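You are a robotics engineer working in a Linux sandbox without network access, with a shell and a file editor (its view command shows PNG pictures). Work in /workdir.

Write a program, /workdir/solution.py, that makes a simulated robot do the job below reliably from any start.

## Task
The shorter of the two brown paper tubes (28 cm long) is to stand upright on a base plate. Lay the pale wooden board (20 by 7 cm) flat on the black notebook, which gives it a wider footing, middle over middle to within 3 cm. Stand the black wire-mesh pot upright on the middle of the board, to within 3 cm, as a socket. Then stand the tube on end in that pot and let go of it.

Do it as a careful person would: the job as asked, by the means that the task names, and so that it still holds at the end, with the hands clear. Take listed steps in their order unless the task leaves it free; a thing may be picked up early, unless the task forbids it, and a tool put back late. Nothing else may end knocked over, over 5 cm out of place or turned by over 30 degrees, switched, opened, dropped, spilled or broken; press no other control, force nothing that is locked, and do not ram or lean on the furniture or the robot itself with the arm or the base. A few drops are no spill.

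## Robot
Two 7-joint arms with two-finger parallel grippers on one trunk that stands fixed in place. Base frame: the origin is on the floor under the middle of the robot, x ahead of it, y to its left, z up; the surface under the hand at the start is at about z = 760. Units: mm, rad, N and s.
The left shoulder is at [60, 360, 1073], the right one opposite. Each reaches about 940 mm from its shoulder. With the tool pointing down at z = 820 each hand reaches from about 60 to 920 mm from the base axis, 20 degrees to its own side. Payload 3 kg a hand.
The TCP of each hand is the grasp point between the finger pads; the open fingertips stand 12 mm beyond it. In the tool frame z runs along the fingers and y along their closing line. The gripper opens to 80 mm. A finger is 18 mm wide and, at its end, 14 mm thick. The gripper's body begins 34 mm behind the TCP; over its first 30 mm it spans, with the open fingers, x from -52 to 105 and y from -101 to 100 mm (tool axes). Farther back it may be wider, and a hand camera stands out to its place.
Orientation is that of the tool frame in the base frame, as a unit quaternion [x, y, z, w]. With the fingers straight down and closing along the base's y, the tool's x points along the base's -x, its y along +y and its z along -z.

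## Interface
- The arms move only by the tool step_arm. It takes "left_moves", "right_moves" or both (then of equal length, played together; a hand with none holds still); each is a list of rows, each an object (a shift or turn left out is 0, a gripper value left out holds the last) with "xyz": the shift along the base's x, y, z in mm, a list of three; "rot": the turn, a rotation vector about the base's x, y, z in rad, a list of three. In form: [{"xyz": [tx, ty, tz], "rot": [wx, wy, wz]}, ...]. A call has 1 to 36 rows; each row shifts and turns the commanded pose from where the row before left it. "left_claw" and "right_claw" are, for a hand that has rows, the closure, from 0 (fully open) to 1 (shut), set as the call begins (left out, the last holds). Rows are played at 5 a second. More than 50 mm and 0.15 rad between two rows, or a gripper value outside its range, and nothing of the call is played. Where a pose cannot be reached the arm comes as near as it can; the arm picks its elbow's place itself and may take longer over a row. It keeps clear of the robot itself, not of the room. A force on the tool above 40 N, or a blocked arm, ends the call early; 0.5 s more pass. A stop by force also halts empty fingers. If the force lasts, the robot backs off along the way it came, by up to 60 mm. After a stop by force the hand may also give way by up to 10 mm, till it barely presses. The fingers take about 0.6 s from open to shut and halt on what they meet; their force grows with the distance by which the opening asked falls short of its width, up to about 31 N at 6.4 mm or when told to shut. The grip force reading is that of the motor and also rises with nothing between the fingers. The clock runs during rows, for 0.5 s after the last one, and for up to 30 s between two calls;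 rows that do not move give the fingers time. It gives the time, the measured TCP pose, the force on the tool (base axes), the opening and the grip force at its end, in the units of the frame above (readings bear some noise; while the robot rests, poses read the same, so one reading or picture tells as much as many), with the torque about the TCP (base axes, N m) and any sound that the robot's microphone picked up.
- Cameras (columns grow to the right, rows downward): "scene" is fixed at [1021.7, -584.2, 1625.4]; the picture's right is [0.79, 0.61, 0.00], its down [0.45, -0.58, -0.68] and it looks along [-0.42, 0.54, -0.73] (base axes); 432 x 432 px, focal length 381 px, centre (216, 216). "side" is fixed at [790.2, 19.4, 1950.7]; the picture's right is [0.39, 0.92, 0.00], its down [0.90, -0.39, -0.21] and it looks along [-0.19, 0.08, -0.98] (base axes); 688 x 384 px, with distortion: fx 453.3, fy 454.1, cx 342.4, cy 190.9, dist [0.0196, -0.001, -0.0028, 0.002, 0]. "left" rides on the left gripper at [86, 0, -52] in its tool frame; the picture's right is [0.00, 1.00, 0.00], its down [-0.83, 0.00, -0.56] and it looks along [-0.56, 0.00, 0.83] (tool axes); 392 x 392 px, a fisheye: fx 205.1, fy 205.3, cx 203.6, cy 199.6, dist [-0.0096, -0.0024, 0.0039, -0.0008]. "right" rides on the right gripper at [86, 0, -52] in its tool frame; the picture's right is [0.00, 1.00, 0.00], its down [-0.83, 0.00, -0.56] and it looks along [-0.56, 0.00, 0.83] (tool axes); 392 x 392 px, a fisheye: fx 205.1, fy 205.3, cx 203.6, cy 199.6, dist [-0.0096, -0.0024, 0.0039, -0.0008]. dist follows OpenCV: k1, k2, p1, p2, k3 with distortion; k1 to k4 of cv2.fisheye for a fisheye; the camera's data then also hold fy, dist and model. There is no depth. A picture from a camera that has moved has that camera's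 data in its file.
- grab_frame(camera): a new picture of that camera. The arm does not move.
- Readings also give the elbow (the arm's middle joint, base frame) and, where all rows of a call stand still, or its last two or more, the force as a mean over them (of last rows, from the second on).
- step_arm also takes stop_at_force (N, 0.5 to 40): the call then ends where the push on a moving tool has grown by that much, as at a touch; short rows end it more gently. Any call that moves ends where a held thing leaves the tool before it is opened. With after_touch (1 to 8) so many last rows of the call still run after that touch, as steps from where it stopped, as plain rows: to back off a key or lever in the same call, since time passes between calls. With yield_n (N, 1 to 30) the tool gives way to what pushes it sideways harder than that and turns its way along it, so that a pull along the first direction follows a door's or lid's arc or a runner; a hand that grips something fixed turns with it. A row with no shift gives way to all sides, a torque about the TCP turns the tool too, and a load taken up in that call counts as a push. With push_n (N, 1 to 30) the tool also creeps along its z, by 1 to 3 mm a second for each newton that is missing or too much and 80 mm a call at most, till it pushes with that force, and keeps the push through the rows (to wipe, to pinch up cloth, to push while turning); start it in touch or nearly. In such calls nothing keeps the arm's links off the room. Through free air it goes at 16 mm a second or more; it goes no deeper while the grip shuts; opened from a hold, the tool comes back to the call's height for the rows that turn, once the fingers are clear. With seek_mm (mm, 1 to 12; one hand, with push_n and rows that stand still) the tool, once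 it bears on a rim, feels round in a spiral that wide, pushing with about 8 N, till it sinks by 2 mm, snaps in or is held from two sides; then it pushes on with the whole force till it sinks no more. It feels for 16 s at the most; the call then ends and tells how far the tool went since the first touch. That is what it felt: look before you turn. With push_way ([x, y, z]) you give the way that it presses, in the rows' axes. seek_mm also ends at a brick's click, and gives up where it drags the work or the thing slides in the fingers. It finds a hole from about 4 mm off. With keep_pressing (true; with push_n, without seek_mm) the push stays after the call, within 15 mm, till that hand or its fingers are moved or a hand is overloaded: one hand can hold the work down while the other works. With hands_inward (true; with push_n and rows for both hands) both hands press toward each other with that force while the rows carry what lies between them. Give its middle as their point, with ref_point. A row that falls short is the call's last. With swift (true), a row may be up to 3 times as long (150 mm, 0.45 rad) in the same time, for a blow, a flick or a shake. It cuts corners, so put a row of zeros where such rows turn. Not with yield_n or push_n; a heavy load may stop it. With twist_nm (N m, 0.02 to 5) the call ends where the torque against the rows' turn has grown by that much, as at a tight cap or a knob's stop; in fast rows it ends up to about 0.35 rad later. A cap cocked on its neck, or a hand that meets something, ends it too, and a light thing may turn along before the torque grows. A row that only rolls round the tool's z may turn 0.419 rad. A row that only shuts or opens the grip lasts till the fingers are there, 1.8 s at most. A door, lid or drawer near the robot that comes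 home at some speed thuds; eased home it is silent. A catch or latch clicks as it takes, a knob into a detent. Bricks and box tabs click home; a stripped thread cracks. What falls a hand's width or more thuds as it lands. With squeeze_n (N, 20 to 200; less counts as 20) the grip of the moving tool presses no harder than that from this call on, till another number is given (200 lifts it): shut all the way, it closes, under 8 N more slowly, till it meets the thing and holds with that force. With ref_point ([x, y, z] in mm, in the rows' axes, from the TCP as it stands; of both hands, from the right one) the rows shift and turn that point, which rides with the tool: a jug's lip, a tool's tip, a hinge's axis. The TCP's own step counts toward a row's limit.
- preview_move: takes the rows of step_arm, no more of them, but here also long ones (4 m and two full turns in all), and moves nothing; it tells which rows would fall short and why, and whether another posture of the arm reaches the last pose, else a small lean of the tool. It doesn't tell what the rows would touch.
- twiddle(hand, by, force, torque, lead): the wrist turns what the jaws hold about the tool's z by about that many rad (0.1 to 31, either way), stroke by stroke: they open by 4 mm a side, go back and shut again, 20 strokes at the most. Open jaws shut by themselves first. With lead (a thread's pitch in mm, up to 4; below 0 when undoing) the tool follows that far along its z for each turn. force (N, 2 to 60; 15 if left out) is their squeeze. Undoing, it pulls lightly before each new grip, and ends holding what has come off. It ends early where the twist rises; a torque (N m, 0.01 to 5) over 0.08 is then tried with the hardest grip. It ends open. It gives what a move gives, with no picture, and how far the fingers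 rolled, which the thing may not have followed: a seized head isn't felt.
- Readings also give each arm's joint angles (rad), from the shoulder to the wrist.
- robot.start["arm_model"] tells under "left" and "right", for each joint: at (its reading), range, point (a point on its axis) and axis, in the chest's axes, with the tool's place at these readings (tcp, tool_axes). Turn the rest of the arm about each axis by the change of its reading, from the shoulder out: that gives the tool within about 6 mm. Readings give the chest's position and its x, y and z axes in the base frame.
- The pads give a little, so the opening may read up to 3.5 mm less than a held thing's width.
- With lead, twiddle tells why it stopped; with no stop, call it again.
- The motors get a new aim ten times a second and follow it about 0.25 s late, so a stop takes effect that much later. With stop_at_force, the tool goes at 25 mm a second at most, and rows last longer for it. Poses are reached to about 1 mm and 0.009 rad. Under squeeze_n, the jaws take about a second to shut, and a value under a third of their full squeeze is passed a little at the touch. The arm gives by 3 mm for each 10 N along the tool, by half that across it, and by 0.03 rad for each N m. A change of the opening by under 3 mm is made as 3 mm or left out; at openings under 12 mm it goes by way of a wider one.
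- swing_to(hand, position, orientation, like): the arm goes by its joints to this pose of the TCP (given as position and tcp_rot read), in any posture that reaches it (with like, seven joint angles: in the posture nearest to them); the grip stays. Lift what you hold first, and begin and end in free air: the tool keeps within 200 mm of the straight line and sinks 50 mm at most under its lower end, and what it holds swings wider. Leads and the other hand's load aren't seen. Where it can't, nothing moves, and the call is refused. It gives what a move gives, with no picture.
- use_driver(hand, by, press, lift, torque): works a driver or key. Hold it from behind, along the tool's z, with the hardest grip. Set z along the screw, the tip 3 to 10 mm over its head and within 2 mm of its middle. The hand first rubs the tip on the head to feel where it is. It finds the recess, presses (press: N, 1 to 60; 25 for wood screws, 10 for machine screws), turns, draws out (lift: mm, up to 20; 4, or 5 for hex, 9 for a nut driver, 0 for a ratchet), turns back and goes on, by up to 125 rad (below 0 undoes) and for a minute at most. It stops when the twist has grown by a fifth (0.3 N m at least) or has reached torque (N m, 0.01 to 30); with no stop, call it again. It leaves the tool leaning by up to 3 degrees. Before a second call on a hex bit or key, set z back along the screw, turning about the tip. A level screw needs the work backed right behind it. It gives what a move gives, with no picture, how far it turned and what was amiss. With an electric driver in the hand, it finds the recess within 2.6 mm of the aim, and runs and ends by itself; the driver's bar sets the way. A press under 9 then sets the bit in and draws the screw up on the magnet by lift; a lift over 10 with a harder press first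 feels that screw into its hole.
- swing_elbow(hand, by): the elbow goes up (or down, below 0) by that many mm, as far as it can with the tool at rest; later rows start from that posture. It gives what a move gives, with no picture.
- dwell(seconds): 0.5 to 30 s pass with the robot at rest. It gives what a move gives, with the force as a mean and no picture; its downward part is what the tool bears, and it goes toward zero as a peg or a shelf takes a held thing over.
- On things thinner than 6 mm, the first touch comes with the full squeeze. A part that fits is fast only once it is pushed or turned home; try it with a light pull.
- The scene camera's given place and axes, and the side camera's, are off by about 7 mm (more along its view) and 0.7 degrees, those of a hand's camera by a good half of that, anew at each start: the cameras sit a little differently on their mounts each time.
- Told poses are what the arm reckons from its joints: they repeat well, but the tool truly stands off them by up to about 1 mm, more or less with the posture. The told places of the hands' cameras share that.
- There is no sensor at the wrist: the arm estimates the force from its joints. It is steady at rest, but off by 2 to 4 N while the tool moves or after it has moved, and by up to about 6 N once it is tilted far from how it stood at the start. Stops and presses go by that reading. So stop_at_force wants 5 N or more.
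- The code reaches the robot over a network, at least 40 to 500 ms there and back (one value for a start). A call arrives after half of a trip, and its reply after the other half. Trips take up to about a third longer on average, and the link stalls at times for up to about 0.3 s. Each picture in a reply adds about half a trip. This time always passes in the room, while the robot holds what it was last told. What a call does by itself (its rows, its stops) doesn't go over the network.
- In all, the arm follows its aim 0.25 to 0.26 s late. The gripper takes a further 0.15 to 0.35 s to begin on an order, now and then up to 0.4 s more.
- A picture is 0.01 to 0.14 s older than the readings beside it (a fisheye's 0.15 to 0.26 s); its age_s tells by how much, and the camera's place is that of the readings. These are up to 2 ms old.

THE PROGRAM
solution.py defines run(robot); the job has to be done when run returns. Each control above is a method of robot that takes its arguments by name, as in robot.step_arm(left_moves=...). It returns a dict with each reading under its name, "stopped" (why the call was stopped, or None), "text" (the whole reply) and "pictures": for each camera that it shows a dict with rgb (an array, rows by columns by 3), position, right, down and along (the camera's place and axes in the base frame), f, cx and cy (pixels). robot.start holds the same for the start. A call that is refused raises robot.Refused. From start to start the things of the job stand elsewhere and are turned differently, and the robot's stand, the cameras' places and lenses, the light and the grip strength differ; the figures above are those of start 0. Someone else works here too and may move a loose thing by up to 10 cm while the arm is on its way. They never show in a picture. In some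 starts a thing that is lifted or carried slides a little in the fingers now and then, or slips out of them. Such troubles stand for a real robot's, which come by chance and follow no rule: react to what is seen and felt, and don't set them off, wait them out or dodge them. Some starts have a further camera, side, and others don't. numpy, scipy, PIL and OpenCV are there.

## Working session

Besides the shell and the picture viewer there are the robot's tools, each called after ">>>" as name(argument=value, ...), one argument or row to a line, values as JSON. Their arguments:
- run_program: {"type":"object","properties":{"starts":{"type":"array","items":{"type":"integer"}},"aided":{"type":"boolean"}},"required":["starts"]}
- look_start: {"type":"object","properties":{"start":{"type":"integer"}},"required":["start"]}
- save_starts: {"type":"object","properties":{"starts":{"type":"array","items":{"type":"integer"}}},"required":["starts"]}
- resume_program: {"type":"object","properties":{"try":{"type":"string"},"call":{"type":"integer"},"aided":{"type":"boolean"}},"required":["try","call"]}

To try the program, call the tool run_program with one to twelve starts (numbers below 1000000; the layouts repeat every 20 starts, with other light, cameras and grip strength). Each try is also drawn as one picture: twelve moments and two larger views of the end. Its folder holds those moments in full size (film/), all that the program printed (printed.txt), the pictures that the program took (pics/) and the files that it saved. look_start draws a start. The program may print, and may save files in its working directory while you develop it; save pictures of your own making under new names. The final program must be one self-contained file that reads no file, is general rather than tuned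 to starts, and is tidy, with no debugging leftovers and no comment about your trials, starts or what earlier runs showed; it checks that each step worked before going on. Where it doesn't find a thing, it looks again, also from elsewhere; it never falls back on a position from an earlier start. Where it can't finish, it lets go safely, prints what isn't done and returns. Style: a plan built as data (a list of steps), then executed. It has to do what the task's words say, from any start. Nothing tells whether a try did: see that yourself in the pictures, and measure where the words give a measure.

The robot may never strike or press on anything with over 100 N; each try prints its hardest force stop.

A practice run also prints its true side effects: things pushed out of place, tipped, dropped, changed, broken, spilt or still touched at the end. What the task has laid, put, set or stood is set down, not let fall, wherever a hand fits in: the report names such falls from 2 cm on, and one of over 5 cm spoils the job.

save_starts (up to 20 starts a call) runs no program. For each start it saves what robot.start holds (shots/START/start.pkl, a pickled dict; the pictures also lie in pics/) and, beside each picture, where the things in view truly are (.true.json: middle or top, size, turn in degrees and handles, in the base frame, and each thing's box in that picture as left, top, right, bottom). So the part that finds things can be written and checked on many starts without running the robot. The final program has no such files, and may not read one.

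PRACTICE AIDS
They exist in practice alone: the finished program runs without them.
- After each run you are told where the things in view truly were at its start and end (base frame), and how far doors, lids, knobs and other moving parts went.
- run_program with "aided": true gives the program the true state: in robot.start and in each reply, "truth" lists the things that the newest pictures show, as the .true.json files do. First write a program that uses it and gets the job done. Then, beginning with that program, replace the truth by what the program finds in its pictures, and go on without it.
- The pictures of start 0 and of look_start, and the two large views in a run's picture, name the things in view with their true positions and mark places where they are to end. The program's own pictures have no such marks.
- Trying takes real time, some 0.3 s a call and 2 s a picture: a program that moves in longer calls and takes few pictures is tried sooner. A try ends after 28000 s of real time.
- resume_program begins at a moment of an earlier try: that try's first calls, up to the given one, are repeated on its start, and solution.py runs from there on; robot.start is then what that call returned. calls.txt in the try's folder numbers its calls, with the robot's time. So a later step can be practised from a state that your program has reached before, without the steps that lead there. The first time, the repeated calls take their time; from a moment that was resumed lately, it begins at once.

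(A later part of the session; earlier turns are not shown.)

```bash
cd /workdir && cat > solution.py <<'E'
import numpy as np, pickle
from scipy.spatial.transform import Rotation as Rot
def tool(az,pitch=0.):
    # az: azimuth of tool x when pointing down; pitch>0 swings z toward az
    c,s=np.cos(az),np.sin(az)
    R=np.array([[c,s,0],[s,-c,0],[0,0,-1.]])
    return R@Rot.from_rotvec([0,pitch,0]).as_matrix()
class Rig:
    def __init__(s,robot):
        s.r=robot; s.st=robot.start; s.truth={}; s.log=[]; s.upd(robot.start)
        s.log.append(('start',robot.start['pictures'],dict(s.truth),{k:v for k,v in s.st.items() if k not in('pictures','text')}))
    def upd(s,r):
        if 'left_position' in r: s.st=r
        for t in r.get('truth',[]): s.truth[t['name']]=t
        return r
    def tcp(s,h): return np.array(s.st[h+'_position']),Rot.from_quat(s.st[h+'_tcp_rot']).as_matrix()
    def rows(s,h,way,mm=30,rad=0.1):
        p,R=s.tcp(h); out=[]
        for q,Q in way:
            d=np.array(q)-p; w=Rot.from_matrix(Q@R.T).as_rotvec()
            n=max(1,int(np.ceil(max(np.linalg.norm(d)/mm,np.linalg.norm(w)/rad))))
            out+=[{'xyz':(d/n).tolist(),'rot':(w/n).tolist()}]*n
            p,R=np.array(q,float),Q
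        return out
    def move(s,h,way,mm=30,rad=0.1,tag='',**kw):
        rows=s.rows(h,way,mm,rad)
        for i in range(0,len(rows),36):
            r=s.upd(s.r.step_arm(**{h+'_moves':rows[i:i+36]},**kw))
            if r['stopped']: break
        s.show(h,tag,r); return r
    def show(s,h,tag,r):
        print(tag,r['time'],h,r[h+'_position'],'F',r[h+'_contact_force'],'op',r[h+'_opening'],r[h+'_finger_force'],'q',r[h+'_joint angles'],'STOP' if r['stopped'] else '',r['stopped'] or '',{k:v for k,v in r.items() if 'sound' in k or 'heard' in k})
        print('      ',' | '.join(f"{n[:8]} {s.truth[n]['centre']} y{s.truth[n]['yaw']} t{s.truth[n]['tilt']}" for n in NAMES if n in s.truth))
    def grip(s,h,c,**kw):
        r=s.upd(s.r.step_arm(**{h+'_moves':[{}]*5,h+'_claw':c},**kw)); s.show(h,'grip',r); return r
    def look(s,tag,*cams):
        P={}
        for c in cams: P.update(s.upd(s.r.grab_frame(camera=c))['pictures'])
        s.log.append((tag,P,dict(s.truth),{k:v for k,v in s.st.items() if k not in('pictures','text')}))
        pickle.dump(s.log,open('log.pkl','wb'))
NAMES=['scrap board','notebook','pen pot','short kraft paper roll']
def wrap(a,c,per=2*np.pi): return c+(a-c+per/2)%per-per/2
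def run(robot):
    g=Rig(robot); T=g.truth; pi=np.pi
    C=lambda n: np.array(T[NAMES[n]]['centre']); Y=lambda n: np.radians(T[NAMES[n]]['yaw'])
    Z=np.array([0,0,1.])
    h='right'
    g.move('left',[([520,380,1100],tool(pi))])
    for dz in (130,45):
        az=wrap(Y(0),pi+0.5,pi)
        g.move(h,[(C(0)+Z*dz+[0,0,0],tool(az))],tag='hover'); g.look('board%d'%dz,h)
    p=C(0); p[2]=774.5
    g.move(h,[(p,tool(az))],mm=8,tag='down',stop_at_force=8)
    g.grip(h,1.0)
    g.move(h,[(p+Z*60,tool(az))],mm=15,tag='lift'); g.look('boardheld',h,'scene')
    az=wrap(Y(1)+pi/2,pi+0.45,pi); q=C(1); q[2]=787.5
    g.move(h,[(q+Z*50,tool(az))],tag='carry'); g.look('boardover',h,'left','scene')
    q=C(1); q[2]=787.5
    g.move(h,[(q+Z*10,tool(az))],mm=12,tag='near')
    g.move(h,[(q-Z*6,tool(az))],mm=2,tag='place',stop_at_force=6)
    g.grip(h,0)
    g.move(h,[(q+Z*130,tool(az))],tag='up'); g.look('boardplaced',h,'scene')
    g.move(h,[([520,-330,1050],tool(pi+0.6))],tag='park')
    h='left'
    def rim(c):
        d=c[:2]-[60,360]; a=np.arctan2(d[1],d[0]); R=tool(a+pi/2)
        return c-39*np.array([np.cos(a),np.sin(a),0])+Z*(49-14),R
    for dz in (120,45):
        p,R=rim(C(2)); g.move(h,[(p+Z*dz,R)],tag='hover',left_claw=0.5); g.look('pot%d'%dz,h)
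    p,R=rim(C(2))
    g.move(h,[(p,R)],mm=8,tag='down',stop_at_force=8)
    g.grip(h,1.0)
    g.move(h,[(p+Z*80,R)],mm=15,tag='lift'); g.look('potheld',h,'scene')
    c=C(0); c[2]=785+49; q,R=rim(c)
    g.move(h,[(q+Z*55,R)],tag='carry'); g.look('potover',h,'right','scene')
    c=C(0); c[2]=785+49; q,R=rim(c)
    g.move(h,[(q+Z*10,R)],mm=12,tag='near')
    g.move(h,[(q-Z*6,R)],mm=2,tag='place',stop_at_force=6)
    g.grip(h,0.55)
    g.move(h,[(q+Z*110,R)],tag='up'); g.look('potplaced',h,'right','scene')
    def tg():
        az=wrap(Y(3),pi-0.3,pi); return C(3)+32*np.array([np.cos(az),np.sin(az),0])+Z*1,az
    for dz in (160,60):
        p,az=tg(); g.move(h,[(p+Z*dz,tool(az))],tag='hover',left_claw=0); g.look('tube%d'%dz,h)
    p,az=tg()
    g.move(h,[(p,tool(az))],mm=8,tag='down',stop_at_force=8)
    g.grip(h,1.0,squeeze_n=20)
    g.move(h,[(p+Z*160,tool(az))],mm=15,tag='lift'); g.look('tubeheld',h,'right','scene')
    p0=p+Z*160
    c=C(2); top=np.array([c[0],c[1],883+174+25])
    mid=np.array([top[0],top[1]+180,top[2]])
    res={}
    for psi in (-120,-90,-60,-30,-390,-360):
        e=np.radians(psi+360)
        way=[(p0+(mid-p0)*t,tool(az+(e-az)*t,t*pi/2)) for t in np.linspace(0,1,9)[1:]]+[(top,tool(e,pi/2)),(top-Z*125,tool(e,pi/2))]
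        r=robot.preview_move(left_moves=g.rows(h,way,1000,3)); print(psi,r['text'])
        if 'every row' in r['text']: res[psi]=way
    psi=[k for k in (-90,-60,-120,-30,-390,-360) if k in res][0]; way=res[psi]; R=way[-1][1]
    g.move(h,way[:-2],tag='turn'); g.look('tubeturned',h,'right','scene')
    g.move(h,way[-2:-1],tag='over'); g.look('tubeover',h,'right','scene')
    g.move(h,[(top-Z*110,R)],mm=5,tag='insert',stop_at_force=6)
    g.move(h,[(top-Z*130,R)],mm=2,tag='place',stop_at_force=6)
    g.grip(h,0)
    p,R=g.tcp(h)
    g.move(h,[(p-R[:,2]*90,R)],mm=15,tag='back'); g.look('end',h,'right','scene')
E
```

```text
(no output)
```

>>> run_program(
  starts=[1],
  aided=true,
)

```text
start 1: the program ran to its end; ended at 90 s after 72 calls; force stops 0; side effects: short kraft roll is still touched; picture: runs/003_start1/film.png
truly, at the start (base frame, mm): scrap board middle [763.0, -301.0, 766.0], turned 90.0 degrees; notebook middle [705.0, 12.0, 766.0], turned -41.0 degrees; pen pot middle [780.0, 360.0, 809.0], turned 25.0 degrees; short kraft paper roll middle [790.0, 190.0, 788.0], turned -180.0 degrees
truly, at the end (base frame, mm): scrap board middle [705.0, 12.0, 779.0], turned 49.0 degrees; notebook middle [705.0, 12.0, 766.0], turned -41.0 degrees; pen pot middle [686.0, 86.0, 830.0], turned -40.0 degrees; short kraft paper roll middle [690.0, 90.0, 930.0], turned 36.0 degrees; stapler arm middle [885.0, -78.0, 801.0], turned to -0.0 degrees (shut 0.0, open 9.0); stapler middle [885.0, -80.0, 776.0], turned 98.0 degrees; binder clip handle middle [962.0, 11.0, 779.0], turned to -0.0 degrees (shut 0.0, open 42.0); binder clip middle [964.0, 12.0, 767.0], turned 110.0 degrees; binder clip handle middle [1005.0, -18.0,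 779.0], turned to -0.0 degrees (shut 0.0, open 42.0); binder clip middle [1004.0, -16.0, 767.0], turned -170.0 degrees; eraser middle [990.0, -130.0, 766.0], turned 120.0 degrees; black tumbler middle [1082.0, -38.0, 823.0], turned 90.0 degrees; glue nozzle cap middle [975.0, -230.0, 896.0], turned -110.0 degrees; bone folder middle [855.0, -315.0, 763.0], turned 96.0 degrees; spare slat middle [855.0, 470.0, 762.0], turned 91.0 degrees
truly, parts that move: spring clamp arm turns from 0 (shut) to 36 (open) degrees: -0 at the start, -0 to -0 on the way, -0 at the end; stapler arm turns from 0 (shut) to 9 (open) degrees: -0 at the start, -0 to -0 on the way, -0 at the end; spring clamp arm turns from 0 (shut) to 36 (open) degrees: -0 at the start, -0 to -0 on the way, -0 at the end; binder clip handle turns from 0 (shut) to 42 (open) degrees: -0 at the start, -0 to -0 on the way, -0 at the end; binder clip handle turns from 0 (shut) to 42 (open) degrees: -0 at the start, -0 to -0 on the way, -0 at the end; left glasses arm turns from 0 (shut) to 72 (open) degrees: 0 at the start, 0 to 0 on the way, 0 at the end; binder clip handle turns from 0 (shut) to 42 (open) degrees: -0 at the start, -0 to -0 on the way, -0 at the end
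 7, 8, 9, 10 (row 3: the arm is stretched; short by 7.0 mm and 0.087 rad; another posture of the arm reaches the last pose)
-90 every row is in reach
-60 every row is in reach
-30 left hand would fall short: row 9, 10 (row 9: joint 5 at its end (1 is at the shoulder); short by 92.0 mm and 0.017 rad; another posture of the arm reaches the last pose)
-390 left hand would fall short: row 8, 9, 10 (row 8: joint 5 at its end (1 is at the shoulder); short by 16.0 mm and 0.436 rad; another posture of the arm reaches the last pose)
-360 every row is in reach
turn 74.5 left [703.2, 192.6, 1080.7] F [-0.3, 1.4, -0.1] op 45.8 17.8 q [-0.19, 0.503, 0.148, 1.745, 1.475, 1.569, 0.901]   {}
       scrap bo [705.0, 12.0, 779.0] y49.0 t0 | notebook [705.0, 12.0, 766.0] y-41.0 t0 | pen pot [703.0, 12.0, 834.0] y-5.0 t0 | short kr [703.0, 193.0, 1046.0] y-72.0 t89
over 77.2 left [703.8, 11.6, 1082.6] F [0.8, 2.9, -0.6] op 45.8 17.9 q [0.052, 0.555, 0.239, 1.667, 1.623, 1.288, 0.909]   {}
       scrap bo [705.0, 12.0, 779.0] y49.0 t0 | notebook [705.0, 12.0, 766.0] y-41.0 t0 | pen pot [703.0, 12.0, 834.0] y-5.0 t0 | short kr [704.0, 13.0, 1048.0] y-76.0 t89
insert 83.2 left [703.4, 11.6, 971.9] F [-0.5, 4.1, 0.9] op 45.8 17.7 q [0.051, 0.749, 0.239, 1.632, 1.625, 1.3, 0.742]   {}
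       scrap bo [705.0, 12.0, 779.0] y49.0 t0 | notebook [705.0, 12.0, 766.0] y-41.0 t0 | pen pot [703.0, 12.0, 834.0] y-5.0 t0 | short kr [703.0, 12.0, 937.0] y-145.0 t90
place 85.3 left [703.1, 11.6, 964.9] F [0.1, 3.4, 0.8] op 45.8 17.6 q [0.051, 0.761, 0.241, 1.628, 1.623, 1.299, 0.733] STOP stopped in row 7 (left hand): the force on the tool changed by as much as was asked; the commanded pose now lies on the row's line, as far along as the tool got {}
       scrap bo [705.0, 12.0, 779.0] y49.0 t0 | notebook [705.0, 12.0, 766.0] y-41.0 t0 | pen pot [703.0, 12.0, 834.0] y-5.0 t0 | short kr [703.0, 12.0, 930.0] y-139.0 t90
grip 87.3 left [703.2, 11.7, 965.1] F [0.4, 3.8, 0.5] op 79.8 0.3 q [0.051, 0.761, 0.241, 1.63, 1.623, 1.297, 0.74]   {}
       scrap bo [705.0, 12.0, 779.0] y49.0 t0 | notebook [705.0, 12.0, 766.0] y-41.0 t0 | pen pot [698.0, 15.0, 834.0] y-3.0 t0 | short kr [691.0, 17.0, 931.0] y-43.0 t90
back 89.2 left [703.1, 101.4, 964.8] F [-1.5, 2.7, 0.5] op 79.8 0.1 q [-0.068, 0.717, 0.194, 1.7, 1.543, 1.424, 0.73]   {}
       scrap bo [705.0, 12.0, 779.0] y49.0 t0 | notebook [705.0, 12.0, 766.0] y-41.0 t0 | pen pot [686.0, 86.0, 830.0] y-40.0 t9 | short kr [690.0, 90.0, 930.0] y35.0 t93
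```

```bash
cd /workdir && cut -c1-330 runs/003_start1/printed.txt | head -62
```

```text
 1.4 left [520.0, 380.0, 1100.6] F [-1.8, 1.4, 1.1] op 80.1 0.0 q [-0.005, -0.284, -0.037, 2.304, -0.009, 1.122, -0.038]   {}
       scrap bo [763.0, -301.0, 766.0] y90.0 t0 | notebook [705.0, 12.0, 766.0] y-41.0 t0 | pen pot [780.0, 360.0, 809.0] y25.0 t0 | short kr [790.0, 190.0, 788.0] y-180.0 t0
hover 5.3 right [763.6, -301.7, 895.6] F [1.0, 0.8, 1.0] op 80.1 0.1 q [-0.04, 0.682, 0.152, 1.538, -0.119, 0.932, -1.421]   {}
       scrap bo [763.0, -301.0, 766.0] y90.0 t0 | notebook [705.0, 12.0, 766.0] y-41.0 t0 | pen pot [780.0, 360.0, 809.0] y25.0 t0 | short kr [790.0, 190.0, 788.0] y-180.0 t0
hover 6.7 right [762.9, -300.4, 810.7] F [-0.5, 0.1, 1.1] op 80.1 0.1 q [-0.03, 0.822, 0.138, 1.534, -0.143, 0.794, -1.405]   {}
       scrap bo [763.0, -301.0, 766.0] y90.0 t0 | notebook [705.0, 12.0, 766.0] y-41.0 t0 | pen pot [780.0, 360.0, 809.0] y25.0 t0 | short kr [790.0, 190.0, 788.0] y-180.0 t0
down 9.0 right [763.3, -301.0, 775.3] F [0.2, -0.9, -0.3] op 80.1 0.1 q [-0.026, 0.89, 0.131, 1.511, -0.154, 0.747, -1.403]   {}
       scrap bo [763.0, -301.0, 766.0] y90.0 t0 | notebook [705.0, 12.0, 766.0] y-41.0 t0 | pen pot [780.0, 360.0, 809.0] y25.0 t0 | short kr [790.0, 190.0, 788.0] y-180.0 t0
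grip 11.0 right [763.4, -301.0, 774.9] F [1.1, -0.5, 0.0] op 59.3 33.0 q [-0.024, 0.892, 0.131, 1.511, -0.154, 0.745, -1.403]   {}
       scrap bo [764.0, -301.0, 766.0] y90.0 t0 | notebook [705.0, 12.0, 766.0] y-41.0 t0 | pen pot [780.0, 360.0, 809.0] y25.0 t0 | short kr [790.0, 190.0, 788.0] y-180.0 t0
lift 12.4 right [762.5, -301.4, 834.3] F [1.0, 1.0, -0.6] op 59.3 32.5 q [-0.038, 0.78, 0.148, 1.541, -0.14, 0.838, -1.403]   {}
       scrap bo [763.0, -301.0, 825.0] y90.0 t1 | notebook [705.0, 12.0, 766.0] y-41.0 t0 | pen pot [780.0, 360.0, 809.0] y25.0 t0 | short kr [790.0, 190.0, 788.0] y-180.0 t0
carry 15.7 right [705.5, 11.9, 837.8] F [1.0, 0.6, -1.4] op 59.0 31.5 q [0.475, 0.895, 0.068, 1.314, -0.073, 0.927, -0.3]   {}
       scrap bo [705.0, 12.0, 825.0] y49.0 t1 | notebook [705.0, 12.0, 766.0] y-41.0 t0 | pen pot [780.0, 360.0, 809.0] y25.0 t0 | short kr [790.0, 190.0, 788.0] y-180.0 t0
near 17.8 right [704.7, 12.4, 797.1] F [-0.4, 1.5, 0.0] op 59.0 31.9 q [0.473, 0.97, 0.068, 1.29, -0.072, 0.881, -0.297]   {}
       scrap bo [704.0, 13.0, 784.0] y49.0 t0 | notebook [705.0, 12.0, 766.0] y-41.0 t0 | pen pot [780.0, 360.0, 809.0] y25.0 t0 | short kr [790.0, 190.0, 788.0] y-180.0 t0
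place 19.6 right [705.0, 12.3, 792.2] F [-0.6, 0.6, 0.9] op 59.0 32.0 q [0.473, 0.984, 0.07, 1.276, -0.072, 0.888, -0.297] STOP stopped in row 6 (right hand): the force on the tool changed by as much as was asked; the commanded pose now lies on the row's line, as far along as the tool got {}
       scrap bo [704.0, 12.0, 779.0] y49.0 t0 | notebook [705.0, 12.0, 766.0] y-41.0 t0 | pen pot [780.0, 360.0, 809.0] y25.0 t0 | short kr [790.0, 190.0, 788.0] y-180.0 t0
grip 21.6 right [705.0, 12.2, 792.1] F [-0.4, 0.3, 1.0] op 80.1 0.0 q [0.473, 0.984, 0.07, 1.278, -0.072, 0.888, -0.297]   {}
       scrap bo [705.0, 12.0, 779.0] y49.0 t0 | notebook [705.0, 12.0, 766.0] y-41.0 t0 | pen pot [780.0, 360.0, 809.0] y25.0 t0 | short kr [790.0, 190.0, 788.0] y-180.0 t0
up 23.3 right [705.4, 11.9, 917.4] F [1.6, -0.6, 0.7] op 80.1 0.0 q [0.463, 0.785, 0.084, 1.295, -0.065, 1.065, -0.3]   {}
       scrap bo [705.0, 12.0, 779.0] y49.0 t0 | notebook [705.0, 12.0, 766.0] y-41.0 t0 | pen pot [780.0, 360.0, 809.0] y25.0 t0 | short kr [790.0, 190.0, 788.0] y-180.0 t0
park 28.2 right [521.3, -328.6, 1049.8] F [1.2, 0.1, 1.1] op 80.1 0.1 q [0.157, -0.229, -0.086, 2.382, -0.021, 0.991, -0.511]   {}
       scrap bo [705.0, 12.0, 779.0] y49.0 t0 | notebook [705.0, 12.0, 766.0] y-41.0 t0 | pen pot [780.0, 360.0, 809.0] y25.0 t0 | short kr [790.0, 190.0, 788.0] y-180.0 t0
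hover 32.0 left [740.7, 361.0, 964.2] F [-2.2, 1.4, 1.2] op 40.0 0.1 q [-0.033, 0.506, 0.038, 1.637, -0.023, 1.0, -1.557]   {}
       scrap bo [705.0, 12.0, 779.0] y49.0 t0 | notebook [705.0, 12.0, 766.0] y-41.0 t0 | pen pot [780.0, 360.0, 809.0] y25.0 t0 | short kr [790.0, 190.0, 788.0] y-180.0 t0
hover 33.5 left [741.3, 359.8, 889.8] F [-1.6, 0.5, 0.5] op 40.0 0.0 q [-0.035, 0.611, 0.042, 1.67, -0.031, 0.862, -1.555]   {}
       scrap bo [705.0, 12.0, 779.0] y49.0 t0 | notebook [705.0, 12.0, 766.0] y-41.0 t0 | pen pot [780.0, 360.0, 809.0] y25.0 t0 | short kr [790.0, 190.0, 788.0] y-180.0 t0
down 36.1 left [740.8, 360.0, 842.8] F [-1.4, 2.4, 1.2] op 40.0 0.1 q [-0.037, 0.686, 0.042, 1.679, -0.037, 0.775, -1.548]   {}
       scrap bo [705.0, 12.0, 779.0] y49.0 t0 | notebook [705.0, 12.0, 766.0] y-41.0 t0 | pen pot [780.0, 360.0, 809.0] y25.0 t0 | short kr [790.0, 190.0, 788.0] y-180.0 t0
grip 38.4 left [740.9, 360.0, 843.1] F [-1.5, 2.5, 1.0] op 4.7 33.0 q [-0.037, 0.686, 0.04, 1.679, -0.037, 0.775, -1.546]   {}
       scrap bo [705.0, 12.0, 779.0] y49.0 t0 | notebook [705.0, 12.0, 766.0] y-41.0 t0 | pen pot [778.0, 360.0, 809.0] y24.0 t0 | short kr [790.0, 190.0, 788.0] y-180.0 t0
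lift 40.2 left [741.2, 360.2, 924.6] F [-1.6, 1.2, -0.6] op 4.4 32.8 q [-0.045, 0.557, 0.052, 1.663, -0.033, 0.92, -1.55]   {}
       scrap bo [705.0, 12.0, 779.0] y49.0 t0 | notebook [705.0, 12.0, 766.0] y-41.0 t0 | pen pot [778.0, 359.0, 887.0] y23.0 t1 | short kr [790.0, 190.0, 788.0] y-180.0 t0
carry 43.8 left [671.0, 29.8, 923.5] F [-1.1, 2.7, -0.5] op 4.4 32.7 q [0.321, 0.611, 0.213, 1.59, -0.155, 0.96, -1.482]   {}
       scrap bo [705.0, 12.0, 779.0] y49.0 t0 | notebook [705.0, 12.0, 766.0] y-41.0 t0 | pen pot [703.0, 11.0, 886.0] y-6.0 t1 | short kr [790.0, 190.0, 788.0] y-180.0 t0
near 46.0 left [669.7, 30.8, 879.3] F [-1.5, 3.8, -0.2] op 4.4 33.2 q [0.318, 0.672, 0.209, 1.614, -0.164, 0.873, -1.478]   {}
       scrap bo [705.0, 12.0, 779.0] y49.0 t0 | notebook [705.0, 12.0, 766.0] y-41.0 t0 | pen pot [701.0, 12.0, 841.0] y-5.0 t2 | short kr [790.0, 190.0, 788.0] y-180.0 t0
place 48.0 left [670.9, 30.6, 872.2] F [-1.2, 2.7, 0.7] op 4.4 33.1 q [0.321, 0.684, 0.206, 1.613, -0.173, 0.859, -1.471] STOP stopped in row 7 (left hand): the force on the tool changed by as much as was asked; the commanded pose now lies on the row's line, as far along as the tool got {}
       scrap bo [705.0, 12.0, 779.0] y49.0 t0 | notebook [705.0, 12.0, 766.0] y-41.0 t0 | pen pot [703.0, 12.0, 835.0] y-5.0 t1 | short kr [790.0, 190.0, 788.0] y-180.0 t0
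grip 50.1 left [670.9, 30.6, 872.1] F [-1.3, 2.8, 0.7] op 35.6 0.1 q [0.321, 0.684, 0.206, 1.613, -0.173, 0.859, -1.471]   {}
       scrap bo [705.0, 12.0, 779.0] y49.0 t0 | notebook [705.0, 12.0, 766.0] y-41.0 t0 | pen pot [703.0, 12.0, 834.0] y-5.0 t0 | short kr [790.0, 190.0, 788.0] y-180.0 t0
up 51.5 left [670.0, 30.6, 979.0] F [-2.3, 2.6, 0.4] op 35.6 0.1 q [0.302, 0.543, 0.239, 1.553, -0.138, 1.066, -1.491]   {}
       scrap bo [705.0, 12.0, 779.0] y49.0 t0 | notebook [705.0, 12.0, 766.0] y-41.0 t0 | pen pot [703.0, 12.0, 834.0] y-5.0 t0 | short kr [790.0, 190.0, 788.0] y-180.0 t0
hover 57.0 left [758.1, 190.5, 948.9] F [-1.5, 1.5, -0.1] op 80.1 0.0 q [0.342, 0.653, -0.134, 1.442, 0.094, 1.056, 0.183]   {}
       scrap bo [705.0, 12.0, 779.0] y49.0 t0 | notebook [705.0, 12.0, 766.0] y-41.0 t0 | pen pot [703.0, 12.0, 834.0] y-5.0 t0 | short kr [790.0, 190.0, 788.0] y-180.0 t0
hover 58.6 left [758.5, 189.6, 849.7] F [-1.7, 2.4, 1.5] op 80.1 0.1 q [0.332, 0.791, -0.117, 1.477, 0.11, 0.876, 0.183]   {}
       scrap bo [705.0, 12.0, 779.0] y49.0 t0 | notebook [705.0, 12.0, 766.0] y-41.0 t0 | pen pot [703.0, 12.0, 834.0] y-5.0 t0 | short kr [790.0, 190.0, 788.0] y-180.0 t0
down 61.9 left [757.9, 190.5, 789.2] F [-0.8, 2.8, 1.0] op 80.1 0.1 q [0.34, 0.904, -0.129, 1.443, 0.141, 0.808, 0.155]   {}
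       scrap bo [705.0, 12.0, 779.0] y49.0 t0 | notebook [705.0, 12.0, 766.0] y-41.0 t0 | pen pot [703.0, 12.0, 834.0] y-5.0 t0 | short kr [790.0, 190.0, 788.0] y-180.0 t0
grip 64.7 left [757.8, 190.7, 789.0] F [-0.8, 2.7, 0.8] op 46.0 18.8 q [0.34, 0.902, -0.129, 1.445, 0.141, 0.806, 0.157]   {}
       scrap bo [705.0, 12.0, 779.0] y49.0 t0 | notebook [705.0, 12.0, 766.0] y-41.0 t0 | pen pot [703.0, 12.0, 834.0] y-5.0 t0 | short kr [790.0, 191.0, 788.0] y180.0 t0
lift 67.6 left [757.0, 189.7, 948.6] F [-1.0, 2.5, -1.0] op 45.8 18.0 q [0.354, 0.651, -0.148, 1.445, 0.103, 1.056, 0.187]   {}
       scrap bo [705.0, 12.0, 779.0] y49.0 t0 | notebook [705.0, 12.0, 766.0] y-41.0 t0 | pen pot [703.0, 12.0, 834.0] y-5.0 t0 | short kr [790.0, 190.0, 948.0] y-180.0 t0
-120 left hand would fall short: row 3, 4, 5, 6, 7, 8, 9, 10 (row 3: the arm is stretched; short by 7.0 mm and 0.087 rad; another posture of the arm reaches the last pose)
-90 every row is in reach
-60 every row is in reach
-30 left hand would fall short: row 9, 10 (row 9: joint 5 at its end (1 is at the shoulder); short by 92.0 mm and 0.017 rad; another posture of the arm reaches the last pose)
-390 left hand would fall short: row 8, 9, 10 (row 8: joint 5 at its end (1 is at the shoulder); short by 16.0 mm and 0.436 rad; another posture of the arm reaches the last pose)
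-360 every row is in reach
turn 74.5 left [703.2, 192.6, 1080.7] F [-0.3, 1.4, -0.1] op 45.8 17.8 q [-0.19, 0.503, 0.148, 1.745, 1.475, 1.569, 0.901]   {}
       scrap bo [705.0, 12.0, 779.0] y49.0 t0 | notebook [705.0, 12.0, 766.0] y-41.0 t0 | pen pot [703.0, 12.0, 834.0] y-5.0 t0 | short kr [703.0, 193.0, 1046.0] y-72.0 t89
```

View /workdir/runs/003_start1/film.png

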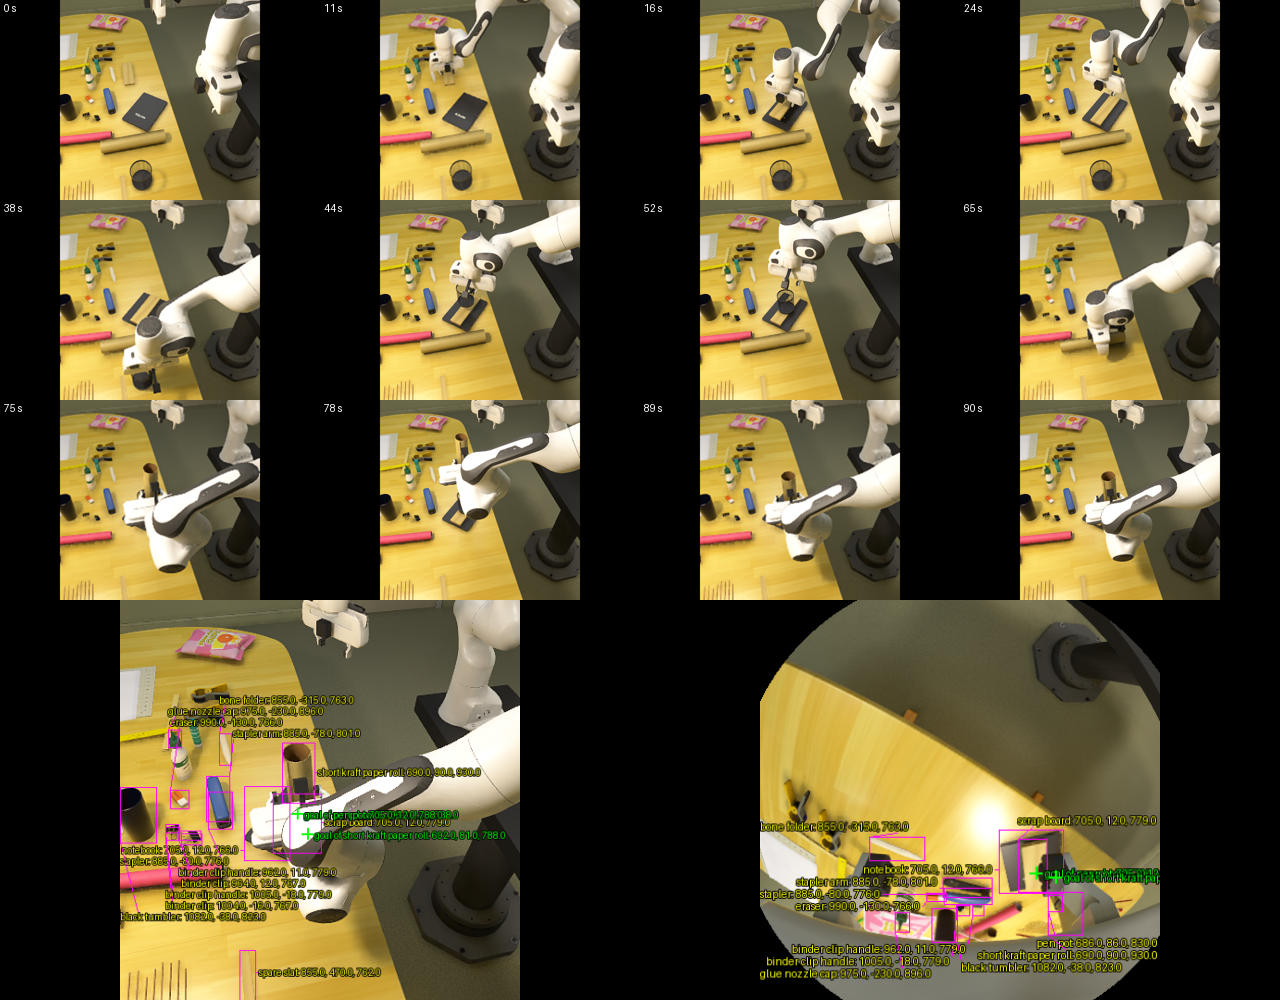

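```bash
cd /workdir && cat > dev/sheet.py <<'E'
import pickle, cv2, numpy as np, sys
# usage: sheet.py run out size cols tag:cam ...
L=pickle.load(open(sys.argv[1]+'/log.pkl','rb')); S=int(sys.argv[2]); cols=int(sys.argv[3]); ims=[]
for a in sys.argv[4:]:
    tag,cam=a.split(':')
    for e in L:
        if e[0]==tag and cam in e[1]:
            im=cv2.resize(e[1][cam]['rgb'][:,:,::-1],(S,S),interpolation=cv2.INTER_CUBIC); cv2.putText(im,a,(5,20),0,0.6,(0,0,255),2); ims.append(im)
while len(ims)%cols: ims.append(ims[0]*0)
cv2.imwrite('view/a.png',np.vstack([np.hstack(ims[i:i+cols]) for i in range(0,len(ims),cols)]))
E
python3 dev/sheet.py runs/003_start1 392 4 board130:right board45:right boardheld:right boardover:right boardplaced:right pot120:left pot45:left potheld:left potover:left potplaced:left tube160:left tube60:left tubeheld:left tubeturned:left tubeover:left end:left
```

```text
(no output)
```

View /workdir/view/a.png

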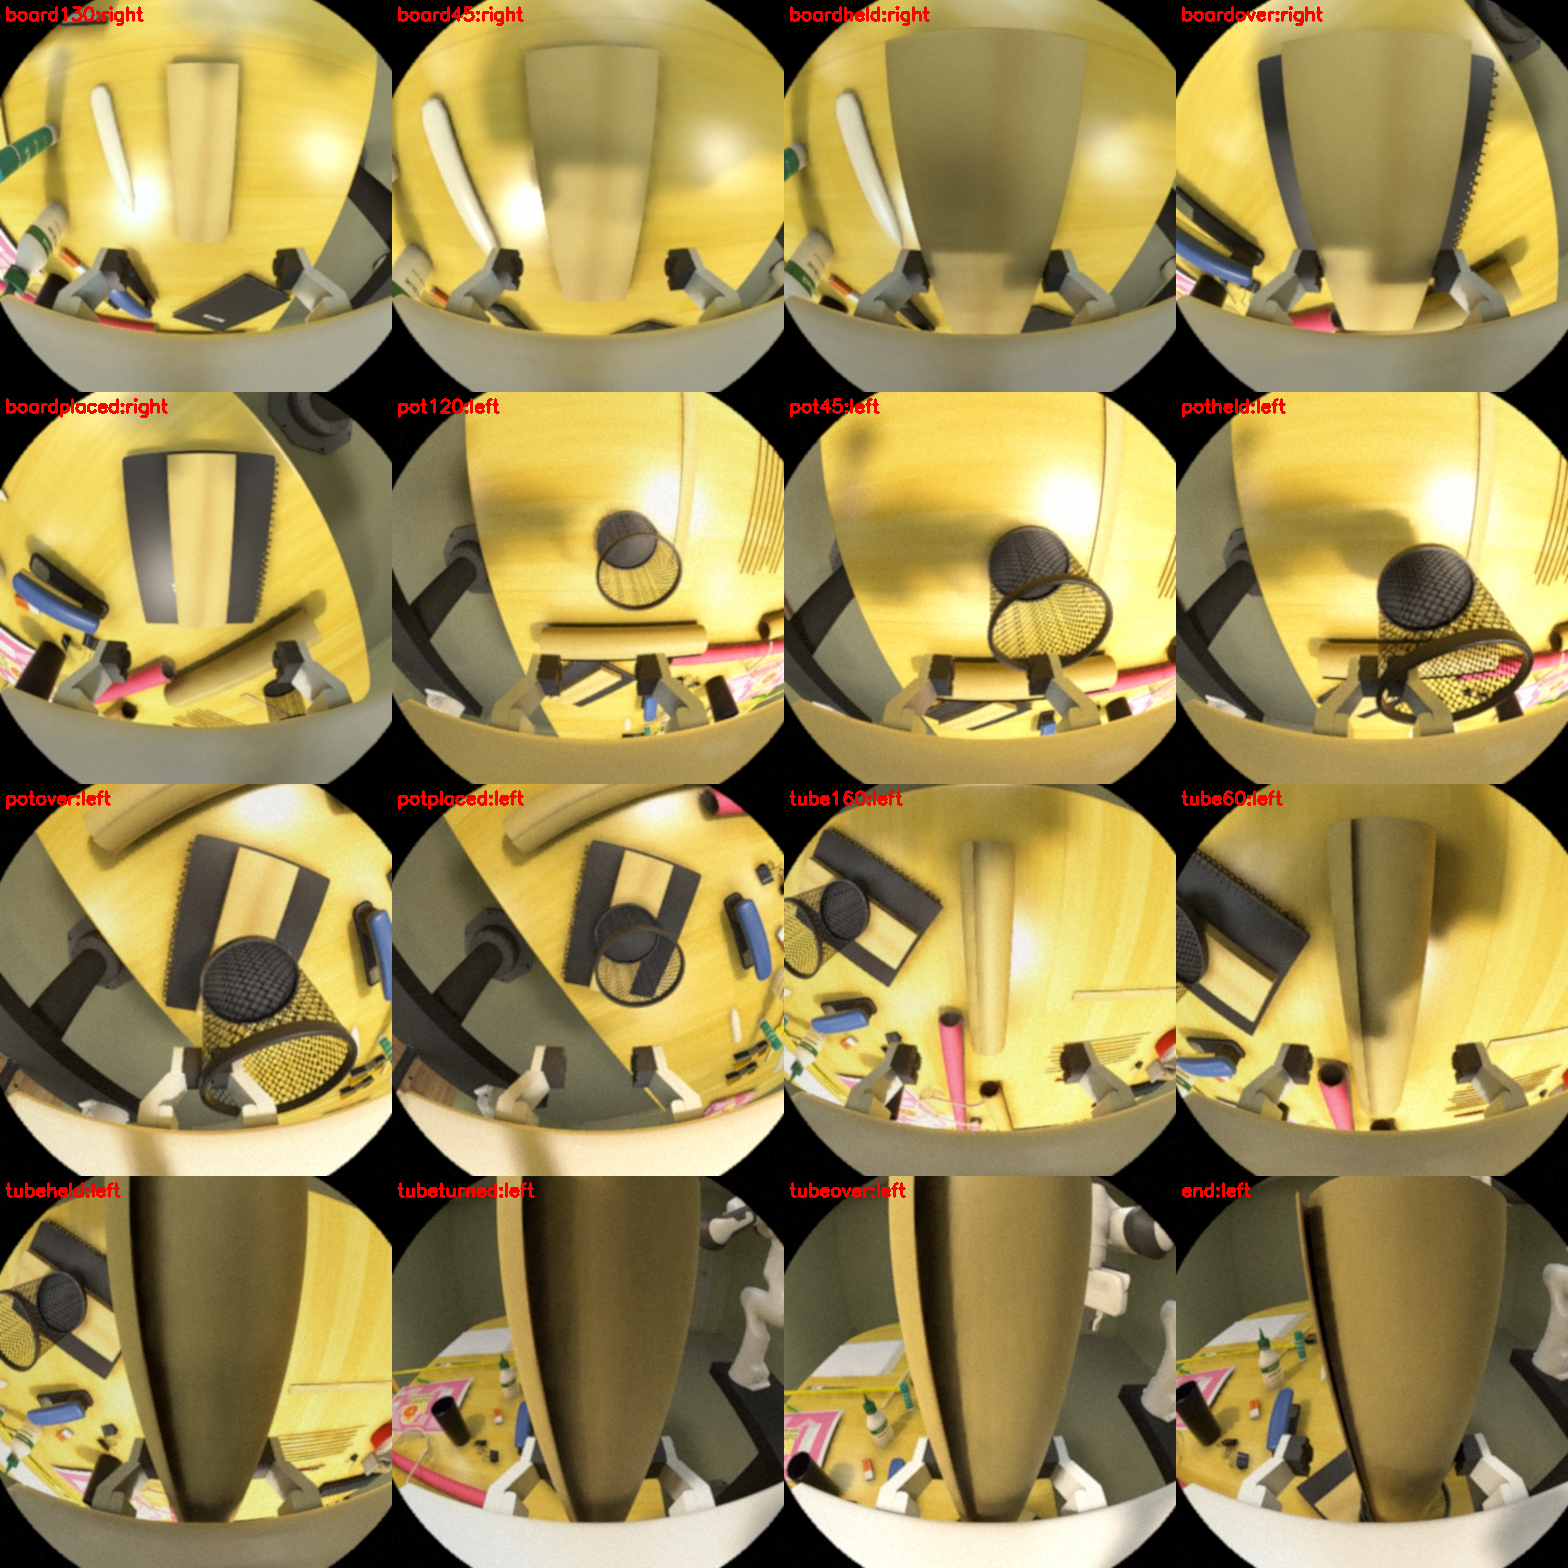

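```bash
cd /workdir && cp solution.py dev/aided0.py && sed -n 50,60p runs/003_start1/calls.txt && python3 - <<'E'
s=open('dev/aided0.py').read()
s=s[:s.index('def run(robot)')]+'''
def run(robot):
    g=Rig(robot); h='left'
    for op in (64,60,57,54,51,48,45,42,80):
        r=g.upd(robot.step_arm(left_moves=[{}]*4,left_claw=1-op/80))
        print(op,r['left_opening'],r['left_finger_force'],r['left_contact_force'],g.truth[NAMES[3]])
        g.look('op%d'%op,h)
'''
open('solution.py','w').write(s)
E
```

```text
50 68.0 s grab_frame
51 68.2 s grab_frame
52 68.4 s preview_move
53 68.5 s preview_move
54 68.7 s preview_move
55 68.8 s preview_move
56 68.9 s preview_move
57 69.1 s preview_move
58 74.5 s step_arm
59 74.7 s grab_frame
60 74.9 s grab_frame
```

>>> resume_program(
  try="003_start1",
  call=46,
  aided=true,
)

```text
start 1: the program ran to its end; ended at 78 s after 18 calls; force stops 0; side effects: short kraft roll is still touched; picture: runs/004_start1/film.png
truly, at the start (base frame, mm): scrap board middle [763.0, -301.0, 766.0], turned 90.0 degrees; notebook middle [705.0, 12.0, 766.0], turned -41.0 degrees; pen pot middle [780.0, 360.0, 809.0], turned 25.0 degrees; short kraft paper roll middle [790.0, 190.0, 788.0], turned -180.0 degrees
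truly, at the end (base frame, mm): scrap board middle [705.0, 12.0, 779.0], turned 49.0 degrees; notebook middle [705.0, 12.0, 766.0], turned -41.0 degrees; pen pot middle [703.0, 12.0, 834.0], turned -5.0 degrees; short kraft paper roll middle [790.0, 203.0, 788.0], turned 179.0 degrees; binder clip handle middle [962.0, 11.0, 779.0], turned to -0.0 degrees (shut 0.0, open 42.0); binder clip middle [964.0, 12.0, 767.0], turned 110.0 degrees; stapler middle [885.0, -80.0, 776.0], turned 98.0 degrees; spare slat middle [855.0, 470.0, 762.0], turned 91.0 degrees; stapler arm middle [885.0, -78.0, 801.0], turned to -0.0 degrees (shut 0.0, open 9.0); binder clip handle middle [1005.0, -18.0, 779.0], turned to -0.0 degrees (shut 0.0, open 42.0); binder clip middle [1004.0, -16.0, 767.0], turned -170.0 degrees; bamboo skewer middle [989.0, 441.0, 761.0], turned 89.0 degrees; bamboo skewer middle [974.0, 460.0, 761.0], turned 90.0 degrees; bamboo skewer middle [1004.0, 443.0, 761.0], turned 89.0 degrees; bamboo skewer middle [1019.0, 439.0, 761.0], turned 90.0 degrees; bamboo skewer middle [1033.0, 449.0, 761.0], turned 90.0 degrees
truly, parts that move: spring clamp arm turns from 0 (shut) to 36 (open) degrees: -0 at the start, -0 to -0 on the way, -0 at the end; stapler arm turns from 0 (shut) to 9 (open) degrees: -0 at the start, -0 to -0 on the way, -0 at the end; spring clamp arm turns from 0 (shut) to 36 (open) degrees: -0 at the start, -0 to -0 on the way, -0 at the end; binder clip handle turns from 0 (shut) to 42 (open) degrees: -0 at the start, -0 to -0 on the way, -0 at the end; binder clip handle turns from 0 (shut) to 42 (open) degrees: -0 at the start, -0 to -0 on the way, -0 at the end; left glasses arm turns from 0 (shut) to 72 (open) degrees: 0 at the start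, 0 to 0 on the way, 0 at the end
64 64.0 0.1 [-0.8, 2.6, 0.7] {'name': 'short kraft paper roll', 'centre': [790.0, 190.0, 788.0], 'size': [283.0, 56.0, 56.0], 'yaw': -180.0, 'tilt': 0, 'foot_top_z': [760.0, 816.0]}
60 60.1 0.0 [-0.9, 2.7, 0.8] {'name': 'short kraft paper roll', 'centre': [790.0, 190.0, 788.0], 'size': [283.0, 56.0, 56.0], 'yaw': -180.0, 'tilt': 0, 'foot_top_z': [760.0, 816.0]}
57 56.9 0.4 [-0.9, 2.4, 0.8] {'name': 'short kraft paper roll', 'centre': [790.0, 191.0, 788.0], 'size': [283.0, 56.0, 56.0], 'yaw': 180.0, 'tilt': 0, 'foot_top_z': [760.0, 816.0]}
54 52.8 1.6 [-0.9, 2.7, 0.8] {'name': 'short kraft paper roll', 'centre': [790.0, 191.0, 788.0], 'size': [283.0, 56.0, 56.0], 'yaw': 180.0, 'tilt': 0, 'foot_top_z': [760.0, 816.0]}
51 51.2 4.3 [-0.9, 2.7, 0.7] {'name': 'short kraft paper roll', 'centre': [790.0, 191.0, 788.0], 'size': [283.0, 56.0, 56.0], 'yaw': 180.0, 'tilt': 0, 'foot_top_z': [760.0, 816.0]}
48 45.0 21.8 [-1.0, 2.6, 0.6] {'name': 'short kraft paper roll', 'centre': [790.0, 191.0, 788.0], 'size': [283.0, 56.0, 56.0], 'yaw': 180.0, 'tilt': 0, 'foot_top_z': [760.0, 816.0]}
45 46.8 12.3 [-1.0, 2.7, 0.8] {'name': 'short kraft paper roll', 'centre': [790.0, 191.0, 788.0], 'size': [283.0, 56.0, 56.0], 'yaw': 180.0, 'tilt': 0, 'foot_top_z': [760.0, 816.0]}
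42 45.2 18.2 [-0.9, 2.9, 0.9] {'name': 'short kraft paper roll', 'centre': [790.0, 191.0, 788.0], 'size': [283.0, 56.0, 56.0], 'yaw': 180.0, 'tilt': 0, 'foot_top_z': [760.0, 816.0]}
80 80.1 0.0 [-0.9, 2.8, 1.1] {'name': 'short kraft paper roll', 'centre': [790.0, 203.0, 787.0], 'size': [283.0, 56.0, 56.0], 'yaw': 178.0, 'tilt': 1, 'foot_top_z': [759.0, 816.0]}
```

```bash
cd /workdir && python3 - <<'E'
s=open('dev/aided0.py').read()
s=s[:s.index('def run(robot)')]+'''
def run(robot):
    g=Rig(robot); h='left'
    for op in (53,70,52,70,51,70,50.5,70,50,70,49.5,70,49,70,48.5,70,48,70,47,70):
        r=g.upd(robot.step_arm(left_moves=[{}]*6,left_claw=1-op/80))
        t=g.truth[NAMES[3]]
        print(op,r['left_opening'],r['left_finger_force'],t['centre'],t['yaw'])
        if op<70:
            r=robot.dwell(seconds=2); print('    ',r['left_opening'],r['left_finger_force'])
'''
open('solution.py','w').write(s)
E
```

```text
(no output)
```

>>> resume_program(
  try="003_start1",
  call=46,
  aided=true,
)

```text
start 1: the program ran to its end; ended at 130 s after 30 calls; force stops 0; side effects: short kraft roll is still touched; picture: runs/005_start1/film.png
truly, at the start (base frame, mm): scrap board middle [763.0, -301.0, 766.0], turned 90.0 degrees; notebook middle [705.0, 12.0, 766.0], turned -41.0 degrees; pen pot middle [780.0, 360.0, 809.0], turned 25.0 degrees; short kraft paper roll middle [790.0, 190.0, 788.0], turned -180.0 degrees
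truly, at the end (base frame, mm): scrap board middle [705.0, 12.0, 779.0], turned 49.0 degrees; notebook middle [705.0, 12.0, 766.0], turned -41.0 degrees; pen pot middle [703.0, 12.0, 834.0], turned -5.0 degrees; short kraft paper roll middle [790.0, 184.0, 788.0], turned 178.0 degrees; binder clip handle middle [962.0, 11.0, 779.0], turned to -0.0 degrees (shut 0.0, open 42.0); binder clip middle [964.0, 12.0, 767.0], turned 110.0 degrees; stapler middle [885.0, -80.0, 776.0], turned 98.0 degrees; spare slat middle [855.0, 470.0, 762.0], turned 91.0 degrees; stapler arm middle [885.0, -78.0, 801.0], turned to -0.0 degrees (shut 0.0, open 9.0); binder clip handle middle [1005.0, -18.0, 779.0], turned to -0.0 degrees (shut 0.0, open 42.0); binder clip middle [1004.0, -16.0, 767.0], turned -170.0 degrees; bamboo skewer middle [989.0, 441.0, 761.0], turned 89.0 degrees; bamboo skewer middle [974.0, 460.0, 761.0], turned 90.0 degrees; bamboo skewer middle [1004.0, 443.0, 761.0], turned 89.0 degrees; bamboo skewer middle [1019.0, 439.0, 761.0], turned 90.0 degrees; bamboo skewer middle [1033.0, 449.0, 761.0], turned 90.0 degrees
truly, parts that move: binder clip handle turns from 0 (shut) to 42 (open) degrees: -0 at the start, -0 to -0 on the way, -0 at the end; stapler arm turns from 0 (shut) to 9 (open) degrees: -0 at the start, -0 to -0 on the way, -0 at the end; binder clip handle turns from 0 (shut) to 42 (open) degrees: -0 at the start, -0 to -0 on the way, -0 at the end
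53 52.5 2.5 [790.0, 191.0, 788.0] 180.0
     52.5 2.5
70 69.4 0.0 [790.0, 191.0, 788.0] 180.0
52 52.3 2.6 [790.0, 191.0, 788.0] 180.0
     52.3 3.1
70 70.2 0.5 [790.0, 184.0, 788.0] 179.0
51 49.9 6.8 [791.0, 190.0, 788.0] 178.0
     49.9 7.0
70 69.9 0.1 [791.0, 184.0, 788.0] 177.0
50.5 49.7 6.9 [791.0, 190.0, 788.0] 177.0
     49.9 7.5
70 69.9 0.3 [791.0, 184.0, 788.0] 177.0
50 46.5 20.4 [790.0, 190.0, 789.0] 177.0
     51.5 5.6
70 70.5 0.1 [790.0, 185.0, 788.0] 177.0
49.5 46.5 22.1 [790.0, 191.0, 788.0] 178.0
     51.0 7.7
70 69.9 0.1 [790.0, 186.0, 788.0] 177.0
49 49.4 32.1 [790.0, 191.0, 788.0] 178.0
     50.2 8.4
70 70.5 0.3 [790.0, 186.0, 788.0] 178.0
48.5 50.2 12.4 [790.0, 192.0, 788.0] 177.0
     49.9 12.0
70 69.9 0.3 [790.0, 197.0, 788.0] 177.0
48 49.7 11.2 [790.0, 192.0, 788.0] 178.0
     49.7 11.7
70 69.7 0.0 [790.0, 192.0, 788.0] 178.0
47 49.4 13.2 [790.0, 192.0, 788.0] 178.0
     49.4 13.4
70 70.5 0.3 [790.0, 184.0, 788.0] 178.0
```

```bash
cd /workdir && python3 - <<'E'
s=open('dev/aided0.py').read()
s=s[:s.index('def run(robot)')]+'''
def run(robot):
    g=Rig(robot); h='left'; Z=np.array([0,0,1.]); T=g.truth; pi=np.pi
    C=lambda n: np.array(T[NAMES[n]]['centre']); Y=lambda n: np.radians(T[NAMES[n]]['yaw'])
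    p,R=g.tcp(h)
    def st(tag):
        t=T[NAMES[3]]; print('##',tag,g.st['left_opening'],g.st['left_finger_force'],np.round(g.tcp(h)[0],1),t['centre'],t['yaw'],t['tilt'])
    g.show=lambda *a:None
    g.move(h,[(p+Z*70,R)]); g.move(h,[(np.array([650,190,850]),R)]); g.look('e1',h)
    g.move(h,[(np.array([640,190,835]),R)]); g.look('e2',h)
    g.move(h,[(np.array([650,190,860]),R),(p+Z*70,R)])
    for op in (53,52,51,50):
        az=wrap(Y(3),pi,pi); R=tool(az); p=C(3)+32*np.array([np.cos(az),np.sin(az),0]); p[2]=789
        g.move(h,[(p+Z*50,R),(p,R)],mm=15)
        r=g.upd(robot.step_arm(left_moves=[{}]*8,left_claw=1-op/80)); st('grip %s'%op)
        g.move(h,[(p+Z*40,R)],mm=10); st('lift'); g.look('h%d'%op,h)
        g.move(h,[(p+Z*1,R)],mm=10); st('down')
        r=g.upd(robot.step_arm(left_moves=[{}]*6,left_claw=0)); st('open'); g.look('o%d'%op,h)
        g.move(h,[(p+Z*50,R)],mm=10); st('away')
        if C(3)[2]>792: break
'''
open('solution.py','w').write(s)
E
```

```text
(no output)
```

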